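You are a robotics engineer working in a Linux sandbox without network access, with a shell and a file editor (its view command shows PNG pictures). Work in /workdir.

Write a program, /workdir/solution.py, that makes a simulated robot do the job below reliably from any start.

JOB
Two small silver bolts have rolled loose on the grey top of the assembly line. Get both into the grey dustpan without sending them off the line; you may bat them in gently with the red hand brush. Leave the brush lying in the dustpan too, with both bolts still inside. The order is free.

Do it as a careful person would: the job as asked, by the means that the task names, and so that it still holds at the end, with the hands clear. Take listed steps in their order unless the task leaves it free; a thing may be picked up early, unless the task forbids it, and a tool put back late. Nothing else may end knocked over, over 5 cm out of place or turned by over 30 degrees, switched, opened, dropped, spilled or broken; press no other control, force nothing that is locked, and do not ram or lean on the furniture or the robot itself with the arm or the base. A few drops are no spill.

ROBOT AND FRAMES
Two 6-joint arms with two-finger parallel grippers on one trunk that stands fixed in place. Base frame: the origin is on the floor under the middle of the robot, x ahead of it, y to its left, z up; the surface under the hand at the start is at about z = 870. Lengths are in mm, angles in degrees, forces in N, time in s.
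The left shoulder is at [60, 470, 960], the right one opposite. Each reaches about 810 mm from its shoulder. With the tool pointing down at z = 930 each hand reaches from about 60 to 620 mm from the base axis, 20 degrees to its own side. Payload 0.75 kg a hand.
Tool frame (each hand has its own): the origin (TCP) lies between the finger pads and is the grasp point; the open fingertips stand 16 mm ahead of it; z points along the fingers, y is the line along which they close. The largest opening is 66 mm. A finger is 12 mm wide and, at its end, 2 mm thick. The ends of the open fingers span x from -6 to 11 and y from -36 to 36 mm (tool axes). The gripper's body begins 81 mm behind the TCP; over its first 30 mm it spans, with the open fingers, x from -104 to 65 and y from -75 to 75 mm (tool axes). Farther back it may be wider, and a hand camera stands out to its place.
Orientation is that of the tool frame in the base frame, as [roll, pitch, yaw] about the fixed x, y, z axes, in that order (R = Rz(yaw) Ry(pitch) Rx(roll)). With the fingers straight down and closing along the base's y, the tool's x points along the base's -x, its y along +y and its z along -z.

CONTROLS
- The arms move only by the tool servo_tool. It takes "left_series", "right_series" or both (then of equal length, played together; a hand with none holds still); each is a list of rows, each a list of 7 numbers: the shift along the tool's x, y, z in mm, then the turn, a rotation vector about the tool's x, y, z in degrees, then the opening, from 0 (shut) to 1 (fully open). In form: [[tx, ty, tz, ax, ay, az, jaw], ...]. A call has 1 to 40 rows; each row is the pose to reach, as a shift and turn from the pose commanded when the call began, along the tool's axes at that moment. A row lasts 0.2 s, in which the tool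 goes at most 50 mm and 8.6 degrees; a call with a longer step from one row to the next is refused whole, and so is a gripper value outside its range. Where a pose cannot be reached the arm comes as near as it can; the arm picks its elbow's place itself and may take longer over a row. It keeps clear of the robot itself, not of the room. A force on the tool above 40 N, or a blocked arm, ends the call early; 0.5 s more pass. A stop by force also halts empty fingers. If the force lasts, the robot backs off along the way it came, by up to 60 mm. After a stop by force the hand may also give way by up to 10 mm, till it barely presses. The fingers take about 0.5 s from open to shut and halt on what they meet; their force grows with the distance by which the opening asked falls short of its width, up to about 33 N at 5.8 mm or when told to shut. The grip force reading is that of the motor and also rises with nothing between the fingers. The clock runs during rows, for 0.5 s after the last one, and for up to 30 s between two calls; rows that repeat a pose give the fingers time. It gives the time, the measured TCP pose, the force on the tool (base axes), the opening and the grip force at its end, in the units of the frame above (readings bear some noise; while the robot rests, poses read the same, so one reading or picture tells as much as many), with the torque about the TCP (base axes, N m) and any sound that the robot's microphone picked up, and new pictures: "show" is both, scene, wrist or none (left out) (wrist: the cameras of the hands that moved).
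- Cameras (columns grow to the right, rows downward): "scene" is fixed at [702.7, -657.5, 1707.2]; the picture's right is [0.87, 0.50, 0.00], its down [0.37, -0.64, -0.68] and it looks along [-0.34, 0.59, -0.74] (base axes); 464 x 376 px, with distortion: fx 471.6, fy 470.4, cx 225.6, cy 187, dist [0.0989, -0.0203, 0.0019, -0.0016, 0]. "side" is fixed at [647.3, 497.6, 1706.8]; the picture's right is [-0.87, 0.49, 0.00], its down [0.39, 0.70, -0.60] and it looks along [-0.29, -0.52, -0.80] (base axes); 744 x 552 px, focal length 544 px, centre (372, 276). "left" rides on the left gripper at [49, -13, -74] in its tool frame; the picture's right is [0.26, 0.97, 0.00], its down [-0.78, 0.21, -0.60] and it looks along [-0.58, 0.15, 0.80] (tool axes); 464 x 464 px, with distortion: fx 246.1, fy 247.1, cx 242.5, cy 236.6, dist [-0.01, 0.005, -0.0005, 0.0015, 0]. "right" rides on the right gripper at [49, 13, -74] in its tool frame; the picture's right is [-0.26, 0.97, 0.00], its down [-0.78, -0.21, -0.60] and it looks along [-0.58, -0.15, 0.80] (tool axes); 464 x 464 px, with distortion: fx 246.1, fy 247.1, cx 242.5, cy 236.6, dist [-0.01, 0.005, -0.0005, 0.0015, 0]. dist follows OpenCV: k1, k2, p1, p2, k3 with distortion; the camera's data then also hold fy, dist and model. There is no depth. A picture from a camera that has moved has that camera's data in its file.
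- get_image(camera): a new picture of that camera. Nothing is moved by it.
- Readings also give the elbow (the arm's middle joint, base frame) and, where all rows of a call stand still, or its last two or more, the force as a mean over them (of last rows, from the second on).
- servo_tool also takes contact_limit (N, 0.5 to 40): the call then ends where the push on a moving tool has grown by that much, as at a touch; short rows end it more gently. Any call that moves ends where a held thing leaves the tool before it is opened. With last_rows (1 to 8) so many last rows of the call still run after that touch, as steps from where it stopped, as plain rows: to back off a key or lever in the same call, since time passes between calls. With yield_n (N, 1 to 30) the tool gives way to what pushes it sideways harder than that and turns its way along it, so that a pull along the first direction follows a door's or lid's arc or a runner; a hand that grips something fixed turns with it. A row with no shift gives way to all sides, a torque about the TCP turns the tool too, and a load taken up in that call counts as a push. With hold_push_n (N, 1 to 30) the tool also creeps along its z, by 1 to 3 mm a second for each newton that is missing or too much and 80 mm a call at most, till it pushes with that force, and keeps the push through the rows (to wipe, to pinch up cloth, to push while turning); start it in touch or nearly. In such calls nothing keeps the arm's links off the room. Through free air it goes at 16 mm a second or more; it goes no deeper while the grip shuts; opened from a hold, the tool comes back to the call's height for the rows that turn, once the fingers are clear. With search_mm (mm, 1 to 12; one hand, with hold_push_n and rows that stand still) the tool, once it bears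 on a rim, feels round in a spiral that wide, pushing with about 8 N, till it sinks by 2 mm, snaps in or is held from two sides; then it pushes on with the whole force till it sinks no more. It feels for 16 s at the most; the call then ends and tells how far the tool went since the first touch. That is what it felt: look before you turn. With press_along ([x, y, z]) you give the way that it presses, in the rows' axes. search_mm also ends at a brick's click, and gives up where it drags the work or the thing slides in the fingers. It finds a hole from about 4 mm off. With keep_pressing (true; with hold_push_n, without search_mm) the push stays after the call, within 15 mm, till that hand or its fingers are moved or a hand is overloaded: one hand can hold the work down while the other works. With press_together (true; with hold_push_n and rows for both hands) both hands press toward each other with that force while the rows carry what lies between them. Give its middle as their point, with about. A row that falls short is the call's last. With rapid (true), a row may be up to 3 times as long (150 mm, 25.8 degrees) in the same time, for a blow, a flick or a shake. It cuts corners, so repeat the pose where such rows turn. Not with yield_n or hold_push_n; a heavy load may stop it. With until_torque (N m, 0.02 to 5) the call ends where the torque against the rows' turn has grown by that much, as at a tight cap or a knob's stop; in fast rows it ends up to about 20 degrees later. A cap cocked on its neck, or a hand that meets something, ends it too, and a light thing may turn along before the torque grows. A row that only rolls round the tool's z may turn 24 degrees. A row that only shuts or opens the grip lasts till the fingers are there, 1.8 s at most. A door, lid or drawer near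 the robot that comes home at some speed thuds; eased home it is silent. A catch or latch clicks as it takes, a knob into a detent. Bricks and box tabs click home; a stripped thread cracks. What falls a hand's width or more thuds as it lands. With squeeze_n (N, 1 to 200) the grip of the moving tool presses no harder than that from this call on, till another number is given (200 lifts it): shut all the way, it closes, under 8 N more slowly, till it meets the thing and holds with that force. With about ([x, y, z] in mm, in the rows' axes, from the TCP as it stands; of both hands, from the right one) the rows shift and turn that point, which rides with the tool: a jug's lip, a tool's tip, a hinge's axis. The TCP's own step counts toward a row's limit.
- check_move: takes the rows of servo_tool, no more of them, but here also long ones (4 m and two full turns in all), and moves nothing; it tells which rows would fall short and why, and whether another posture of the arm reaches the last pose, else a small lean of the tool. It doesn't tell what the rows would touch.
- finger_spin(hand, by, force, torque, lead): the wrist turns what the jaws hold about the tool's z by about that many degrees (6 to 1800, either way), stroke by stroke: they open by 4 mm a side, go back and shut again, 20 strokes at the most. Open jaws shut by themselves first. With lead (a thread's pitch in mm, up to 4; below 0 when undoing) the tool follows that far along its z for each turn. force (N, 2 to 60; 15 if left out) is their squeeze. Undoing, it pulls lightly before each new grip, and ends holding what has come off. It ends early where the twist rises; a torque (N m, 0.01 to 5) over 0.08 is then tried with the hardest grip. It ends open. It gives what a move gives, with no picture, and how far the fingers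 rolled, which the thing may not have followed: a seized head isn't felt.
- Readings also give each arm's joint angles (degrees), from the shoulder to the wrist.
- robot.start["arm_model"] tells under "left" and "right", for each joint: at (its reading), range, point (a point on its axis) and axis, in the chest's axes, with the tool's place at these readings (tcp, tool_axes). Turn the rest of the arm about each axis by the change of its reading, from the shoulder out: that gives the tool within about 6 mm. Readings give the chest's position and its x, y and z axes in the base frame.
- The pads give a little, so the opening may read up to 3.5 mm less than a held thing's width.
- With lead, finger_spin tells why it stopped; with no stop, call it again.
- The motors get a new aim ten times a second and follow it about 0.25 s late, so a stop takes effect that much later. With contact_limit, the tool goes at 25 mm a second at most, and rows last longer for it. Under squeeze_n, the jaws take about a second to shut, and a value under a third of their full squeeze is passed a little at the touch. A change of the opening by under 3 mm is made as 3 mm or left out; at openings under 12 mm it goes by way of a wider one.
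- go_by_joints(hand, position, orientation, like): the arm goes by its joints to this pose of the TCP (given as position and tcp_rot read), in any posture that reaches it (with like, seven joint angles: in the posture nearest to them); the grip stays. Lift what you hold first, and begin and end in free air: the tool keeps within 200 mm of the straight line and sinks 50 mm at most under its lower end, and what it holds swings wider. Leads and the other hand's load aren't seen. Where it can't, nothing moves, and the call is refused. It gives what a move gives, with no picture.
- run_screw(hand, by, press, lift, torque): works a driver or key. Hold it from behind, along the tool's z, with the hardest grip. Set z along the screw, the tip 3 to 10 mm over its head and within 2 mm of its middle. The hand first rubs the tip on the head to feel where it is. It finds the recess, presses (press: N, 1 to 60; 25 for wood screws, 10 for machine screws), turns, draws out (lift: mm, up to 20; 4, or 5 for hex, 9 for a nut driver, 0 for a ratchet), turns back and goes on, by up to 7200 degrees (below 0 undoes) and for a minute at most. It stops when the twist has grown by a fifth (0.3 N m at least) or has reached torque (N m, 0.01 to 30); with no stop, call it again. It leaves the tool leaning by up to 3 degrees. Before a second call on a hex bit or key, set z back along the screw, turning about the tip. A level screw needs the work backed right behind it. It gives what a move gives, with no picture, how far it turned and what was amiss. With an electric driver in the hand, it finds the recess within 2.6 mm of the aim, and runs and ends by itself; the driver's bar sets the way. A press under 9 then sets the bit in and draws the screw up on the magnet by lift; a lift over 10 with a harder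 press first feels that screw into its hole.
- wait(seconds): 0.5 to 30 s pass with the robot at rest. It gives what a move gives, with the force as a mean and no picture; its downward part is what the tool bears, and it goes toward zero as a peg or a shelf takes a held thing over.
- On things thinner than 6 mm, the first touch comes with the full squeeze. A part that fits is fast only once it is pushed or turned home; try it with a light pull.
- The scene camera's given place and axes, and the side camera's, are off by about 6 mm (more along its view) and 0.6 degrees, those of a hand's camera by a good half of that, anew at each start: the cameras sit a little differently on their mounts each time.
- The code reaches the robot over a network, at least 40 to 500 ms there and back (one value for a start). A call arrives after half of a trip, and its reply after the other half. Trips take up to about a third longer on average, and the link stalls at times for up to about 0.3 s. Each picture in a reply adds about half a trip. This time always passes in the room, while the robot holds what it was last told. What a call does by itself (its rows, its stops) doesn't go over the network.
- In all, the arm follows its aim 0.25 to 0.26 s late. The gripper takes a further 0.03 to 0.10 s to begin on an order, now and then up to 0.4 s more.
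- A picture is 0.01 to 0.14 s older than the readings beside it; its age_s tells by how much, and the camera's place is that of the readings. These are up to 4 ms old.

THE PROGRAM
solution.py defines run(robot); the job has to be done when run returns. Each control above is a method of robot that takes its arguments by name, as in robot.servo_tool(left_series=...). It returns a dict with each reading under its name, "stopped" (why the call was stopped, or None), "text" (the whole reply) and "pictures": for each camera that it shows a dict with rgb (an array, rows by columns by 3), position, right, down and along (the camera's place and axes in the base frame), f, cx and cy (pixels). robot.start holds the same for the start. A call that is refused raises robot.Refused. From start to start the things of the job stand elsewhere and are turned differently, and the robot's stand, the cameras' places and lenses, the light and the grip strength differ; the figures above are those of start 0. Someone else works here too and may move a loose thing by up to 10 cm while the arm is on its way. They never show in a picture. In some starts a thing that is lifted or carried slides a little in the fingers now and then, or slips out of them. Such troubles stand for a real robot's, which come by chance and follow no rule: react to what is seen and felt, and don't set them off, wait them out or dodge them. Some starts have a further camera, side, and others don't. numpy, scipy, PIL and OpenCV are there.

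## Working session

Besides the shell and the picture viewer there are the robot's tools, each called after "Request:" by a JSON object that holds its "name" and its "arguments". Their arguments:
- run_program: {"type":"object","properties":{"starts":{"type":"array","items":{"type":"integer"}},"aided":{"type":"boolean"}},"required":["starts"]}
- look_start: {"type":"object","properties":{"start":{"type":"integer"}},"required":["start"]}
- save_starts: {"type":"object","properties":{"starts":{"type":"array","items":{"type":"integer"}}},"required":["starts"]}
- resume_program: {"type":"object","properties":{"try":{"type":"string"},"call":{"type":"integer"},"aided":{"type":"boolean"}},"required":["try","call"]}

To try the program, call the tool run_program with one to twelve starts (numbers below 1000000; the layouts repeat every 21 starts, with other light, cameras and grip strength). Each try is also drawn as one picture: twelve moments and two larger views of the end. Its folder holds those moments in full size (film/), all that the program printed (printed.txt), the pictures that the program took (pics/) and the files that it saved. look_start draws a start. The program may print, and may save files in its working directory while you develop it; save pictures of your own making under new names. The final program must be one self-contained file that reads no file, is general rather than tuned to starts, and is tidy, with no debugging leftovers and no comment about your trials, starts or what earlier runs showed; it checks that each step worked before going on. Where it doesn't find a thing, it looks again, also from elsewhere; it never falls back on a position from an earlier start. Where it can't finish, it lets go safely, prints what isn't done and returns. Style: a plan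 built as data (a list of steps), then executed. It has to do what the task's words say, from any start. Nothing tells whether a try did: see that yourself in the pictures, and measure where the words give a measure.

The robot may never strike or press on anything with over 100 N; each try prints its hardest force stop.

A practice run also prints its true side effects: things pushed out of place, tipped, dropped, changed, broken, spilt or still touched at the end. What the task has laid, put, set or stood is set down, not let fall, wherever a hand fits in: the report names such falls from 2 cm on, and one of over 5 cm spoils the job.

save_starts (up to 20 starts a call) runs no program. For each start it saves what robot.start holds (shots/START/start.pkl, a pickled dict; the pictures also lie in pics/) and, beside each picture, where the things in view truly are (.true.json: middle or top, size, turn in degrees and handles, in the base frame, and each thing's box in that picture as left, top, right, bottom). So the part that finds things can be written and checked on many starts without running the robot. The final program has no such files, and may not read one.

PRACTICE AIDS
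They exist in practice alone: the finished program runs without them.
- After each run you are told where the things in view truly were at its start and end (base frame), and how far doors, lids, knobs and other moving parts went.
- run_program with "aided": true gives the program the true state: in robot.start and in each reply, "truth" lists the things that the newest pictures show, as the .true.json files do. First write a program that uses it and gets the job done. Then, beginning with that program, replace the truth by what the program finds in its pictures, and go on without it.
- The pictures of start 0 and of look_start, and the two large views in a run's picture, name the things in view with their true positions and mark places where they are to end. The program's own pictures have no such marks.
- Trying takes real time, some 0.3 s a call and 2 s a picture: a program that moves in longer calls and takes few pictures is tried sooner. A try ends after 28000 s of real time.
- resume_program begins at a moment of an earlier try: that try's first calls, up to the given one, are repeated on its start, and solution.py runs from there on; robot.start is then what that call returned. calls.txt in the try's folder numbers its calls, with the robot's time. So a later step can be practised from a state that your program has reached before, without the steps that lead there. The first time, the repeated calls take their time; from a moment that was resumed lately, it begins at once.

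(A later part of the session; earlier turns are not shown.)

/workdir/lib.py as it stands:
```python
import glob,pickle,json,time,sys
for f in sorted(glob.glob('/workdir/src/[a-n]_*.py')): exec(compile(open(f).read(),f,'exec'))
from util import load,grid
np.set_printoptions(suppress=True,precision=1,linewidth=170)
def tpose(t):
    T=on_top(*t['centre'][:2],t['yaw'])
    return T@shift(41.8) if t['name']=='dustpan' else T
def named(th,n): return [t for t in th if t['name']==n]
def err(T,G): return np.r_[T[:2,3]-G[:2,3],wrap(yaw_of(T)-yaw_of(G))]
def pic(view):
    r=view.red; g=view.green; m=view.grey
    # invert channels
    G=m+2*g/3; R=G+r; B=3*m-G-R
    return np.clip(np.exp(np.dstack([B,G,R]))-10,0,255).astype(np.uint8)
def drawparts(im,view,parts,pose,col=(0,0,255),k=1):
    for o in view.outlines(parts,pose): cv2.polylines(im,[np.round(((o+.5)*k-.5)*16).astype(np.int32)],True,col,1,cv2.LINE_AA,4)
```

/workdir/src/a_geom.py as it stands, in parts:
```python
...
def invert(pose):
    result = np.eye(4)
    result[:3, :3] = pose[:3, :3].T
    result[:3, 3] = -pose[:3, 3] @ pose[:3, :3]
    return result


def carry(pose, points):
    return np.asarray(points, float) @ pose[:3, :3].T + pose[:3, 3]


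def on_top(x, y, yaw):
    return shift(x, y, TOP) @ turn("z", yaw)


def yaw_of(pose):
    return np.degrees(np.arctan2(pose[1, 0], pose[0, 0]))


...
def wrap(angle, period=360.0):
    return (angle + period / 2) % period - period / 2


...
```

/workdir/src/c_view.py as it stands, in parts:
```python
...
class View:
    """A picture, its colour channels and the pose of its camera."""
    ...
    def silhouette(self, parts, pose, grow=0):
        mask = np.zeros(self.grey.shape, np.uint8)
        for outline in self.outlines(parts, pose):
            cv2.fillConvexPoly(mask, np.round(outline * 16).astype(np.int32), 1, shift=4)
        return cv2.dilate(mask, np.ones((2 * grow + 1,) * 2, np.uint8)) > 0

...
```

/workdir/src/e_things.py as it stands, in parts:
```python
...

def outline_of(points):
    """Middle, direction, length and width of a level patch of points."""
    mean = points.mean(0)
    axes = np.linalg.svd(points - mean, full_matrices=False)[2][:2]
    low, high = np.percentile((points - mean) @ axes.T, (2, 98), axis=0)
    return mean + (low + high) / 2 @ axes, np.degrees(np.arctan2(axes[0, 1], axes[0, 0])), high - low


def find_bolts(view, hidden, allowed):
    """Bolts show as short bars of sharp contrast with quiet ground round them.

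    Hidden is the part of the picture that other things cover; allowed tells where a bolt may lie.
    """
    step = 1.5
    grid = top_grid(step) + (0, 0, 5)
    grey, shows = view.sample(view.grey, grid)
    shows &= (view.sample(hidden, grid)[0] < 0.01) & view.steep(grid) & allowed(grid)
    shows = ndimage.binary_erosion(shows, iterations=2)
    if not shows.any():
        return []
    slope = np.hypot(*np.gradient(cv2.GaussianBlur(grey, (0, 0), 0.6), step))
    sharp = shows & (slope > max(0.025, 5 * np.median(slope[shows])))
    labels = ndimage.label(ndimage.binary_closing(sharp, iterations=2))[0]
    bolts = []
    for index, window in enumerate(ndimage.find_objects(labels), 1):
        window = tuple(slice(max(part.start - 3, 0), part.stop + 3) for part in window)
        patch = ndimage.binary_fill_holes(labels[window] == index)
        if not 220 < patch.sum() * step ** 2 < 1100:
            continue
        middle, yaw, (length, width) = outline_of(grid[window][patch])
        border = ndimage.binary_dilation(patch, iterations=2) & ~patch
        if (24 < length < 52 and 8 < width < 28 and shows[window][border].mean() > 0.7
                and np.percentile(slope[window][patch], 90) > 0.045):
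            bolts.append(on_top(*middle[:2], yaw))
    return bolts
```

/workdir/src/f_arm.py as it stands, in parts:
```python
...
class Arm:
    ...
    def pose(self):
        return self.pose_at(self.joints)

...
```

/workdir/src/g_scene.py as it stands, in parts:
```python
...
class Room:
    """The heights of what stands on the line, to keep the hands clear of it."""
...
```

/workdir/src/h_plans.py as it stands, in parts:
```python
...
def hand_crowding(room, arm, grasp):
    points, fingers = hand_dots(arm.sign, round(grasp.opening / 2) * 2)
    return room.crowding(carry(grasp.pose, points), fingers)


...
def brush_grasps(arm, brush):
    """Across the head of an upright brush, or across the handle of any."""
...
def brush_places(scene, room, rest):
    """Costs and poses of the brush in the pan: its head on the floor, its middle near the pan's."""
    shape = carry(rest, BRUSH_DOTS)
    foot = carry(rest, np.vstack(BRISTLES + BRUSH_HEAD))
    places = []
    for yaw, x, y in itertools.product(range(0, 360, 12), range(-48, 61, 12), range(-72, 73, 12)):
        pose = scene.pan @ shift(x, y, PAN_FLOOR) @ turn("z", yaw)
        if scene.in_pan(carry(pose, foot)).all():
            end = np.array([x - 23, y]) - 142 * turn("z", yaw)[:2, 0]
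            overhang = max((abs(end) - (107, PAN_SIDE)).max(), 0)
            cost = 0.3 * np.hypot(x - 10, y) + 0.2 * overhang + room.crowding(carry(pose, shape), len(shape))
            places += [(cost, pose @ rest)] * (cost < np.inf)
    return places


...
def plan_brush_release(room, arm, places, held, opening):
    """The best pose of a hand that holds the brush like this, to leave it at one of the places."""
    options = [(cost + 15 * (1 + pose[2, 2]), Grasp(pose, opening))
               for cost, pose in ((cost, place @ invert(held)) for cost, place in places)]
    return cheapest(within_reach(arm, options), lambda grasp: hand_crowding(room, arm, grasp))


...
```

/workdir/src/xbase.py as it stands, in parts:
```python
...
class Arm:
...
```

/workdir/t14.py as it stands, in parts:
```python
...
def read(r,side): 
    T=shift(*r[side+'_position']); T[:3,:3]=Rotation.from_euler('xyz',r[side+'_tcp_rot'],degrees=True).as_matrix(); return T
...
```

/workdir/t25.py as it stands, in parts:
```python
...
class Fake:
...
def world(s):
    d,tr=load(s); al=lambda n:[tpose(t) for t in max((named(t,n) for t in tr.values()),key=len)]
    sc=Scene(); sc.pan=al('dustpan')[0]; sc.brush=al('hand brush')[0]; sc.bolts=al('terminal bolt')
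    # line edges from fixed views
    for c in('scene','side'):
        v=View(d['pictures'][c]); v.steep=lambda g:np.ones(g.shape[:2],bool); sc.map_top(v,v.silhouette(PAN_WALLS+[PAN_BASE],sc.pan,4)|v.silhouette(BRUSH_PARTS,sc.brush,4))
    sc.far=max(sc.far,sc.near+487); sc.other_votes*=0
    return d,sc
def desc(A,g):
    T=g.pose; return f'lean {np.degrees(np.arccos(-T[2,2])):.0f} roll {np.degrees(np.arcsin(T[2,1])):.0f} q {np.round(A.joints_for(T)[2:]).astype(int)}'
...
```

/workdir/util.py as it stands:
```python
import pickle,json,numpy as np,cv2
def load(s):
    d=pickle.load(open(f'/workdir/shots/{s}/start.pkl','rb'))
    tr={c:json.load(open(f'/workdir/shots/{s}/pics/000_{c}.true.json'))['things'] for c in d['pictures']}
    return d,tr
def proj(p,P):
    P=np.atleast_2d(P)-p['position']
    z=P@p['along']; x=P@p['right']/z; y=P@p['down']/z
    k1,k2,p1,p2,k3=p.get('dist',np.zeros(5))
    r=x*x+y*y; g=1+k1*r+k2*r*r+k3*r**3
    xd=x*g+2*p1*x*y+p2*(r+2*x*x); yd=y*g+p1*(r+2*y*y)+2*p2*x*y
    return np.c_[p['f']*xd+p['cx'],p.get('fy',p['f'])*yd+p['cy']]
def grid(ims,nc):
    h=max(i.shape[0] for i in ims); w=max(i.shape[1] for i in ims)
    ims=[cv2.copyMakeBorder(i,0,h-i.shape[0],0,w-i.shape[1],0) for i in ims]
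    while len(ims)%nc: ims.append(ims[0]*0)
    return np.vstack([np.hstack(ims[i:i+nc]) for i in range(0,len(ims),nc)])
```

```bash
cd /workdir && python3 - <<'E'
s=open('src/e_things.py').read()
a=s.index('def outline_of'); b=s.index('def find_bolts')
s=s[:a]+'''def outline_of(points, smear=(0.0, 0.0)):
    """Middle, direction, length and width of a level patch that a slanting view has smeared by that vector."""
    mean = points.mean(0)
    variances, axes = np.linalg.eigh(np.cov(points[:, :2].T) - np.outer(smear, smear) / 12)
    return mean, np.degrees(np.arctan2(axes[1, 1], axes[0, 1])), np.sqrt(12 * np.maximum(variances[::-1], 0))


'''+s[b:]
s=s.replace("middle, yaw, (length, width) = outline_of(grid[window][patch])","""ray = grid[window][patch].mean(0) - view.pose[:3, 3]
        middle, yaw, (length, width) = outline_of(grid[window][patch], SM * ray[:2] / ray[2])""")
s=s.replace("(24 < length < 52 and 8 < width < 28 and","(DBG.append((length,width,shows[window][border].mean(),np.percentile(slope[window][patch], 90),middle,yaw,ray)) or 24 < length < 52 and 8 < width < 28 and")
open('src/e_things.py','w').write(s)
s=open('src/h_plans.py').read()
s=s.replace("            places += [(cost, pose @ rest)] * (cost < np.inf)\n    return places","            places.append((cost, pose @ rest))\n    return [place for place in places if place[0] < np.inf]")
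open('src/h_plans.py','w').write(s)
E
cat > t26.py <<'E'
from lib import *
import lib
V=pickle.load(open('views0.pkl','rb'))
for SM in(12,16,19,22,25):
  lib.SM=SM; R=[]
  for s,side,vd,P,B,BR,G in V:
    v=View.__new__(View); v.__dict__=vd; lib.DBG=[]
    hid=v.silhouette(PAN_WALLS+[box((x,),(-120,120),(0,5)) for x in(PAN_LIP,PAN_FRONT)],P,4)|v.silhouette(BRUSH_PARTS,BR,5)
    near={5:232,8:345,12:235,16:295}[s]; find_bolts(v,hid,lambda g:(g[...,0]>near)&(g[...,0]<near+480))
    for l,w,b,p,m,y,ray in lib.DBG:
        g=min(B,key=lambda g:np.linalg.norm(g[:2,3]-m[:2])); d=np.linalg.norm(g[:2,3]-m[:2])
        R.append((d<18,l,w,b*10,p*100,wrap(y-yaw_of(g),180),np.degrees(np.arcsin(-ray[2]/np.linalg.norm(ray))),np.linalg.norm(ray)))
  R=np.array(R); T=R[(R[:,0]>0)&(R[:,3]>7)]; print(SM,np.sqrt(np.mean(T[:,5]**2)),np.median(abs(T[:,5])))
  if SM==19: print(R[R[:,0]>0]); F=R[R[:,0]==0]; print(len(F),F[(F[:,3]>5)&(F[:,1]<55)])
E
python3 t26.py; python3 t25.py | sed 's/np.float64//g; s/array//g'
```

```text
12 17.10497364745715 9.217402926387763
16 13.555640869920412 7.5390151625096
19 11.464663618836319 5.168260491822025
[[  1.   31.3  21.4   7.7  15.6   2.8  59.6 243.5]
 [  1.   33.   16.6   7.4  19.4 -10.2  48.3 293.3]
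 [  1.   40.1  18.3   9.2  16.4  -0.7  43.1 315.1]
 [  1.   40.1  22.5  10.   14.9  -1.4  75.5 245.8]
 [  1.   15.    0.5   4.7  13.7 -10.8  46.6 281.6]
 [  1.   37.1  19.3   8.4  14.9   5.2  58.  255.3]
 [  1.   34.1  12.6   4.3   8.1   7.4  42.2 251.3]
 [  1.   27.3  18.    8.1  13.4   4.   34.4 298.7]
 [  1.   40.5  21.3   9.5  14.   -1.   82.3 235.9]
 [  1.   40.3  19.5  10.   10.6   2.4  65.4 257. ]
 [  1.   35.2  19.2   5.8  13.5  14.   64.8 218.2]
 [  1.   38.   21.4   8.5  13.2   0.   56.3 237.2]
 [  1.   40.5  21.9   9.   12.5   3.   67.4 192. ]
 [  1.   38.7  17.    9.8  17.1  -3.9  50.9 228.4]
 [  1.   31.9  11.1   4.9  14.5  31.4  58.3 189. ]
 [  1.   40.4  22.2   8.8   9.9   7.9  57.2 191.4]
 [  1.   23.7  13.2   5.6   7.   56.2  54.7 221.3]
 [  1.   24.3  17.8   6.8   5.7  47.8  73.5 218.9]
 [  1.   40.7  20.9   9.2  16.9   4.9  59.4 243.9]
 [  1.   29.1  20.1   7.3  10.9  22.6  48.6 241.3]
 [  1.   23.6  15.1   7.4   9.1  14.6  38.2 292.6]
 [  1.   33.3  19.8   7.6  12.   14.4  50.5 237.5]
 [  1.   28.3  14.9   7.4  11.1   0.8  39.5 287.9]
 [  1.   39.3   0.   10.    7.5  11.9  28.9 459.8]
 [  1.   41.    0.   10.    5.6  12.4  26.8 491.3]
 [  1.   34.7  20.2   7.1   7.2  21.   64.4 260.7]
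 [  1.   39.5   0.   10.    5.8  20.5  26.5 515. ]
 [  1.   22.1   0.    7.3   5.5 -12.7  29.6 516.9]
 [  1.   38.8   0.    8.1   4.9  22.4  25.4 596.9]
 [  1.   32.6   0.    5.8   7.7   1.4  28.6 456.5]]
87 [[  0.   30.8   5.1  10.    4.9  -1.3  70.9 251.9]
 [  0.   44.8   0.    9.1   4.  -71.2  39.3 266.8]
 [  0.   15.8   0.    6.5   9.4  68.4  31.2 403. ]
 [  0.   50.8   0.   10.    3.3   0.7  36.  274.7]
 [  0.   43.5   0.   10.    4.6  -3.6  35.9 257.9]
 [  0.   36.6   0.   10.    3.8  -0.8  42.9 295.8]
 [  0.   17.8   0.    6.7   6.3 -88.1  27.6 434.3]
 [  0.   51.5   0.   10.    3.7  31.5  37.1 267. ]
 [  0.   48.    0.   10.    4.   30.7  36.8 301.8]
 [  0.   47.4   0.    9.3   3.2  32.2  64.  233.6]
 [  0.   33.4   0.    9.7   3.8  44.   39.8 259.2]
 [  0.   36.7   6.4   9.1   3.7  53.8  46.7 245.4]
 [  0.   51.6   0.   10.    4.5  29.5  38.7 307.2]
 [  0.   48.3   0.   10.    4.7  29.   35.9 262.9]
 [  0.   34.8   0.    8.8   3.8  29.6  32.5 287.1]
 [  0.   33.3   0.    9.2   3.4  30.7  29.6 312.3]
 [  0.   41.4   6.5   9.5   3.3  57.1  48.3 237.4]
 [  0.   38.4   0.    9.2   4.4  26.7  45.3 251.5]
 [  0.   50.7   7.7   9.9   5.   14.   48.7 295.8]
 [  0.   37.3   6.7   9.9   4.5  13.3  43.5 322.3]
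 [  0.   40.5   4.8   9.4   4.6  13.   40.7 318.2]
 [  0.   17.    0.    9.3   5.7  51.4  38.3 334.8]
 [  0.   52.5   6.6   9.5   4.2  12.5  35.7 291.5]
 [  0.   21.7   0.    9.1   3.7  44.2  30.6 334. ]
 [  0.   52.    2.    9.    4.6  15.4  57.5 278.8]
 [  0.   43.6   0.    9.6   5.1  10.3  44.1 265.2]
 [  0.   36.9   7.9  10.    5.3  14.1  50.1 299.6]
 [  0.   48.9   0.   10.    3.6  11.5  31.7 322.9]
 [  0.   38.7   0.    9.3   4.1 -46.1  37.3 270.1]
 [  0.   48.9   0.    9.4   4.6 -48.2  38.9 256.4]
 [  0.   43.2  13.9   5.9   8.3  55.   29.9 433.5]
 [  0.   42.9   0.   10.    4.3 -55.5  36.9 304.9]
 [  0.   29.8   0.   10.    3.6 -55.7  33.8 329. ]
 [  0.   43.4   0.    9.3   4.2 -56.   58.2 255.4]
 [  0.   48.9   0.    9.3   3.6 -56.2  53.  271.7]
 [  0.   39.3   6.6   9.9   3.7 -52.1  43.6 230.6]
 [  0.   46.    0.    9.5   4.5 -56.4  49.5 238.4]
 [  0.   31.6   4.5   9.1   4.  -57.7  55.6 219.6]]
22 11.15127274703714 5.698125284024741
25 11.710471673981576 6.253130739835456
0 edges 237.0 735.0 pan [564.  27.] 85 | brush 69.0 ('lean 35 roll 0 q [127  40  32 -66]', 37, ([-24.,  48.]), -48) 1.2
     bolt [554. 283.] 1 lean 0 roll 0 q [62  0 77 -8] skew 0 0.2s -> 23 lean 47 roll 0 q [44  0 34  0] [-30. -50.  19.] 0.6s
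     bolt [525. 202.] 7 lean 0 roll 0 q [ 60   0  79 -71] skew 0 0.2s -> 28 lean 0 roll 0 q [ 29   0  94 -45] [30. 90.  9.] 0.5s
1 edges 243.0 738.0 pan [575. -37.] 9 | brush 58.0 ('lean 35 roll 0 q [  77   18  102 -149]', 33, ([48., 12.]), -132) 1.1
     bolt [317. 210.] 2 lean 0 roll 0 q [111   0  58  17] skew 0 0.2s -> 31 lean 30 roll 0 q [ 28 -18  68  38] [ 0. 60. 16.] 0.7s
     bolt [469. 291.] 0 lean 0 roll 0 q [90  0 66 -5] skew 0 0.2s -> 91 lean 35 roll 0 q [ 32 -12  57  22] [50. 70. 17.] 0.7s
2 edges 333.0 834.0 pan [566. -26.] 5 | brush 47.0 ('lean 35 roll 0 q [ 71 -34  57  69]', 33, ([48., 12.]), -132) 0.5
     bolt [628. 144.] 27 lean 24 roll 0 q [ 42   6  62 -14] skew 15 0.2s -> 25 lean 24 roll 0 q [36  0 65  0] [ 0. 60. 10.] 0.7s
     bolt [690. 320.] 37 lean 44 roll 0 q [ 39 -44  71  81] skew 22 0.2s -> 85 lean 35 roll 0 q [ 34  12  55 -22] [50. 60. 14.] 0.8s
3 edges 384.0 882.0 pan [562. -11.] -2 | brush 38.0 ('lean 35 roll 0 q [ 45   9  52 -15]', 33, ([48., 12.]), -132) 0.3
     bolt [508. 264.] 6 lean 0 roll 0 q [76  0 71 62] skew 0 0.2s -> 25 lean 24 roll 0 q [ 31  14  72 -36] [-10.  50.  15.] 0.7s
     bolt [642. 301.] 6 lean 16 roll 0 q [ 54   3  65 -12] skew 0 0.2s -> 75 lean 35 roll 0 q [ 36 -23  60  43] [40. 70. 15.] 0.7s
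4 edges 288.0 792.0 pan [538.  39.] 4 | brush 62.0 ('lean 35 roll 0 q [ 65 -32  57  63]', 37, ([-24., -48.]), 48) 0.6
     bolt [395. 292.] 7 lean 0 roll 0 q [108   0  59 -71] skew 0 0.2s -> 9 lean 8 roll 0 q [47 -2 78 16] [-10.  70.  11.] 0.7s
     bolt [647. 210.] 11 lean 24 roll 0 q [ 48 -10  60  25] skew 0 0.2s -> 44 lean 44 roll 0 q [ 31 -18  47  26] [ 30. -90.  16.] 0.6s
5 edges 222.0 738.0 pan [494. 100.] 0 | brush 73.0 ('lean 35 roll 0 q [ 64 -33  90 113]', 63, ([36., 24.]), -120) 1.5
     bolt [453. 274.] 21 lean 10 roll 0 q [ 83  -5  77 -25] skew 0 0.2s -> 8 lean 0 roll 0 q [ 66   0  77 -15] [-20.  60.  12.] 0.6s
     bolt [528. 273.] 8 lean 0 roll 0 q [72  0 73 80] skew 0 0.2s -> 27 lean 0 roll 0 q [ 56   0  81 -30] [-30.  10.   9.] 0.5s
6 edges 384.0 876.0 pan [644.  50.] 0 | brush inf None 0.3
     bolt [611. 214.] 37 lean 12 roll -7 q [ 27 -11  88 -79] skew 15 0.2s -> 37 lean 35 roll 0 q [ 40  23  58 -43] [-10.  60.  19.] 1.3s
     bolt [732. 238.] 52 lean 41 roll -7 q [ 36  22  49 -46] skew 22 0.2s -> 97 lean 50 roll 0 q [ 36 -24  38  32] [40. 20. 19.] 1.2s
7 edges 279.0 789.0 pan [517.   3.] 176 | brush 41.0 ('lean 24 roll 0 q [ 82 -22  82 118]', 37, ([36., 24.]), -120) 0.6
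     bolt [575. 228.] 5 lean 0 roll 0 q [ 42   0  87 -51] skew 0 0.2s -> 19 lean 40 roll 0 q [42  0 43  0] [-40.  40.  18.] 0.6s
     bolt [645. 290.] 19 lean 24 roll 0 q [ 44  22  75 -68] skew 15 0.2s -> 17 lean 44 roll 0 q [51  0 34  0] [10. 90. 16.] 0.5s
8 edges 348.0 835.0 pan [594.  50.] 0 | brush 106.0 ('lean 40 roll 0 q [81 -4 30  5]', -33, ([-12., -24.]), 60) 1.2
     bolt [541. 199.] 50 lean 30 roll 0 q [ 87 -27  43  55] skew 30 0.2s -> 31 lean 16 roll 0 q [ 44   9  73 -34] [-30.  70.  15.] 0.7s
     bolt [614. 202.] 18 lean 24 roll 0 q [ 50 -20  67  57] skew 15 0.2s -> 75 lean 24 roll 0 q [ 48   8  60 -20] [ 0. 60. 10.] 0.7s
9 edges 336.0 891.0 pan [569.  64.] 164 | brush 54.0 ('lean 35 roll 0 q [99 -8 28 12]', 37, ([60., 60.]), -120) 0.6
     bolt [571. 308.] 2 lean 0 roll 0 q [59  0 79 19] skew 0 0.2s -> 17 lean 35 roll 0 q [41  0 50  0] [-40.  20.  17.] 0.6s
     bolt [661. 298.] 5 lean 16 roll 0 q [43 -1 70  2] skew 0 0.2s -> 14 lean 35 roll 0 q [42  0 50  0] [-10.  80.  15.] 0.5s
10 edges 234.0 738.0 pan [587. -55.] -92 | brush 32.0 ('lean 30 roll 0 q [119   5  29  -9]', 37, ([ 48., -12.]), 132) 0.3
     bolt [369. 185.] 1 lean 0 roll 0 q [ 98   0  63 -13] skew 0 0.2s -> 50 lean 35 roll 0 q [ 31  12  58 -21] [ -0. -60.  25.] 0.8s
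     bolt [613. 245.] 19 lean 16 roll 0 q [ 36 -15  85  75] skew 15 0.2s -> 101 lean 44 roll 0 q [ 31  18  47 -26] [ 40. -60.  17.] 0.6s
11 edges 336.0 837.0 pan [523. -70.] -12 | brush 29.0 ('lean 16 roll 0 q [61 -8 68 30]', 33, ([48., 12.]), -132) 0.3
     bolt [649. 218.] 18 lean 24 roll 0 q [ 38  18  71 -49] skew 15 0.2s -> 32 lean 30 roll 0 q [ 37  19  63 -40] [-10.  60.  12.] 0.8s
     bolt [549. 161.] 9 lean 0 roll 0 q [ 34   0  91 -57] skew 0 0.2s -> 96 lean 35 roll 0 q [ 41  13  52 -23] [-10.  20.  17.] 0.7s
12 edges 231.0 732.0 pan [457.  70.] -178 | brush 36.0 ('lean 30 roll 0 q [ 84 -28  52  62]', 37, ([36., 24.]), -120) 0.4
     bolt [472. 301.] 1 lean 0 roll 0 q [ 91   0  65 -10] skew 0 0.2s -> 10 lean 16 roll 0 q [44  0 70  0] [-20.  60.  13.] 0.6s
     bolt [685. 253.] 36 lean 47 roll 0 q [ 62 -47  45  72] skew 23 0.2s -> 24 lean 40 roll 0 q [91  0 21  0] [-40.   0.  13.] 0.5s
13 edges 294.0 792.0 pan [560. -29.] -27 | brush 49.0 ('lean 30 roll 0 q [ 84 -18  44  36]', 37, ([  0., -36.]), 84) 0.6
     bolt [446. 206.] 2 lean 0 roll 0 q [84  0 68 19] skew 0 0.2s -> 85 lean 30 roll 0 q [ 45  11  56 -21] [-20.  70.  16.] 0.8s
     bolt [731. 302.] 47 lean 47 roll 0 q [ 33 -43  61  68] skew 30 0.2s -> 107 lean 24 roll 0 q [ 33   7  68 -19] [-40.  20.  17.] 0.8s
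14 edges 237.0 786.0 pan [557. -13.] -12 | brush 51.0 ('lean 35 roll 0 q [  99   25   89 -139]', 33, ([36., 24.]), -120) 0.9
     bolt [481. 231.] 8 lean 0 roll 0 q [ 80   0  70 -76] skew 0 0.2s -> 25 lean 24 roll 0 q [ 40  14  68 -37] [-20.  60.  15.] 0.6s
     bolt [602. 231.] 3 lean 8 roll 0 q [45  0 77 -2] skew 0 0.2s -> 83 lean 30 roll 0 q [ 45  11  56 -21] [-10.  30.  15.] 0.7s
15 edges 285.0 780.0 pan [540. -54.] 170 | brush 36.0 ('lean 16 roll 0 q [111 -16  55  63]', 37, ([36., 36.]), -120) 0.5
     bolt [478. 152.] 1 lean 0 roll 0 q [ 64   0  77 -12] skew 0 0.2s -> 34 lean 52 roll 0 q [29  0 35  0] [-40.  30.  20.] 0.6s
     bolt [590. 194.] 3 lean 8 roll 0 q [41  1 79 -7] skew 0 0.2s -> 41 lean 16 roll 0 q [40  0 72  0] [ 50. -70.  12.] 0.5s
16 edges 294.0 783.0 pan [606. -16.] -1 | brush 68.0 ('lean 35 roll 0 q [ 99 -40  51  82]', 63, ([48., 12.]), -132) 1.3
     bolt [498. 244.] 8 lean 0 roll 0 q [ 77   0  71 -81] skew 0 0.2s -> 56 lean 30 roll 0 q [34  0 60  0] [-10.  60.  24.] 0.8s
     bolt [642. 317.] 24 lean 7 roll -7 q [ 39   0  81 -88] skew 0 0.2s -> 109 lean 40 roll 0 q [ 37 -16  48  25] [30. 70. 17.] 0.7s
17 edges 342.0 837.0 pan [588.  -4.] 161 | brush 56.0 ('lean 35 roll 0 q [102 -37  42  69]', 33, ([ 48., -36.]), 84) 0.9
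     bolt [687. 250.] 11 lean 30 roll 0 q [51  1 50 -1] skew 8 0.2s -> 12 lean 44 roll 0 q [41  0 39  0] [-20. -10.  15.] 0.8s
     bolt [760. 189.] 78 lean 50 roll 0 q [31  6 35 -7] skew 82 0.2s -> 9 lean 50 roll 0 q [40  0 31  0] [-10.  60.  11.] 0.7s
18 edges 237.0 738.0 pan [568.  23.] -84 | brush 47.0 ('lean 35 roll 0 q [106 -38  41  70]', 37, ([ 60., -24.]), 120) 0.6
     bolt [330. 293.] 2 lean 0 roll 0 q [121   0  56  23] skew 0 0.2s -> 18 lean 16 roll 0 q [39  0 73  0] [-10. -60.  13.] 0.7s
     bolt [506. 363.] 2 lean 0 roll 0 q [87  0 67 22] skew 0 0.2s -> 59 lean 24 roll 0 q [33 -7 68 19] [-10. -10.  15.] 0.7s
19 edges 237.0 738.0 pan [554. -43.] -4 | brush 45.0 ('lean 30 roll 0 q [ 54 -28  93 109]', 33, ([48., 12.]), -132) 0.7
     bolt [550. 173.] 2 lean 0 roll 0 q [ 38   0  89 -11] skew 0 0.2s -> 38 lean 24 roll 0 q [30 -7 69 18] [-10.  60.  15.] 0.8s
     bolt [636. 225.] 9 lean 16 roll 0 q [41 -5 72 20] skew 8 0.2s -> 92 lean 30 roll 0 q [28  0 63  0] [-10.  20.  22.] 0.8s
20 edges 231.0 723.0 pan [494.   0.] 0 | brush 36.0 ('lean 24 roll 0 q [ 81   8  49 -18]', 33, ([36., 24.]), -120) 0.5
     bolt [513. 251.] 9 lean 0 roll 0 q [73  0 73 87] skew 0 0.2s -> 9 lean 0 roll 0 q [ 36   0  90 -45] [-30.  60.   9.] 0.7s
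     bolt [668. 197.] 18 lean 35 roll 0 q [ 45  27  57 -51] skew 0 0.2s -> 43 lean 8 roll 0 q [38 -6 85 47] [20. 90. 17.] 0.6s
```

```bash
cd /workdir && cat > t27.py <<'E'
from t25 import *
d,sc=world(6); L,R=Arm(Fake(d),'left'),Arm(Fake(d),'right')
print(sc.brush[:2,3],yaw_of(sc.brush)); room=Room(sc,brush=False)
gs=brush_grasps(R,sc.brush); print(len(gs))
pl=brush_places(sc,room,BRUSH_RESTS[0]); print(len(pl))
for c,g in sorted(gs,key=lambda x:x[0])[:30]:
    print(round(c),desc(R,g),round(carry(invert(sc.brush),g.pose[:3,3])[0]),hand_crowding(room,R,g),plan_brush_release(room,R,pl,invert(g.pose)@sc.brush,g.opening)[0])
# which grasps can place at all
for A in(R,L):
    B=on_top(450,-470*A.sign,0); o={}
    for c,g in sorted(brush_grasps(A,B),key=lambda x:x[0]):
        x=round(carry(invert(B),g.pose[:3,3])[0])
        if abs(g.pose[2,1])>.01: continue
        k=plan_brush_release(room,A,pl,invert(g.pose)@B,g.opening)[0]
        if k<1e9: o[(x,round(np.degrees(np.arccos(-g.pose[2,2]))))]=round(k)
    print(A.side,o)
E
python3 t27.py | sed 's/np.float64//g; s/array//g'
```

```text
[ 727. -170.] 158.0
36
415
60 lean 52 roll 0 q [ 28 -49  69  72] 79 35 121.20870937303118
64 lean 53 roll 10 q [ 33 -47  59  79] 49 0 inf
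64 lean 51 roll 10 q [ 31 -44  60  76] 49 0 inf
65 lean 52 roll 0 q [ 35 -50  68  76] 94 60 95.76160847773014
65 lean 50 roll 0 q [ 32 -47  69  73] 94 60 74.97928979579613
69 lean 51 roll 10 q [ 38 -46  59  80] 64 6 inf
69 lean 53 roll 10 q [ 39 -49  58  83] 64 15 inf
70 lean 48 roll 10 q [ 35 -41  60  76] 64 6 inf
71 lean 45 roll 10 q [ 31 -37  63  72] 64 0 inf
71 lean 52 roll 0 q [ 40 -51  67  79] 109 35 42.86694097341021
71 lean 50 roll 0 q [ 38 -48  69  77] 109 35 65.36359624825616
72 lean 47 roll 0 q [ 34 -44  71  73] 109 15 68.3537791765484
73 lean 44 roll 0 q [ 29 -41  73  70] 109 15 74.39530891661768
76 lean 45 roll 10 q [ 38 -38  61  75] 79 0 inf
76 lean 48 roll 10 q [ 41 -43  59  79] 79 6 inf
77 lean 41 roll 10 q [ 33 -33  64  70] 78 0 inf
78 lean 51 roll 10 q [ 43 -47  58  83] 79 35 105.45462167226417
79 lean 53 roll 10 q [ 45 -50  57  86] 79 35 150.47105687008053
82 lean 41 roll 10 q [ 39 -34  62  73] 93 0 inf
84 lean 36 roll 10 q [ 33 -27  67  68] 93 0 inf
84 lean 45 roll 10 q [ 43 -40  60  78] 94 0 130.64352543115376
85 lean 48 roll 10 q [ 46 -44  58  82] 94 6 103.57297270874089
87 lean 51 roll 10 q [ 48 -49  57  86] 94 35 78.84410447056514
88 lean 53 roll 10 q [ 49 -52  57  89] 94 60 82.92201147724946
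89 lean 36 roll 10 q [ 39 -28  65  70] 108 6 inf
91 lean 31 roll 10 q [ 32 -22  70  65] 108 6 inf
91 lean 41 roll 10 q [ 44 -35  61  76] 108 6 inf
93 lean 45 roll 10 q [ 48 -41  59  81] 109 6 78.79644542302668
93 lean 57 roll 40 q [ 28 -20  35  74] -36 0 inf
94 lean 59 roll 40 q [ 31 -27  33  81] -36 0 inf
right {(-33, 35): 128, (-33, 40): 105, (-58, 24): 113, (-58, 30): 103, (-58, 35): 99, (-58, 40): 98, (-83, 16): 79, (-83, 24): 61, (-83, 30): 62, (-83, 35): 52, (-83, 40): 53, (-108, 16): 47, (-108, 24): 43, (-108, 30): 44, (-108, 35): 45, (-108, 40): 46, (-109, 44): 48}
left {(37, 35): 64, (37, 40): 52, (22, 30): 104, (22, 35): 51, (22, 40): 51, (52, 40): 64, (-33, 24): 74, (-33, 30): 58, (-33, 35): 54, (-33, 40): 53, (-58, 8): 113, (-58, 16): 99, (-58, 24): 97, (-58, 30): 65, (-58, 35): 49, (-58, 40): 49, (-83, 0): 79, (-83, 8): 53, (-83, 16): 61, (-83, 24): 63, (-83, 30): 65, (-83, 35): 54, (-83, 40): 56, (-108, 0): 46, (-108, 8): 41, (-108, 16): 43, (-108, 24): 44, (-108, 30): 46, (-108, 35): 48, (-108, 40): 50, (-109, 44): 51}
```

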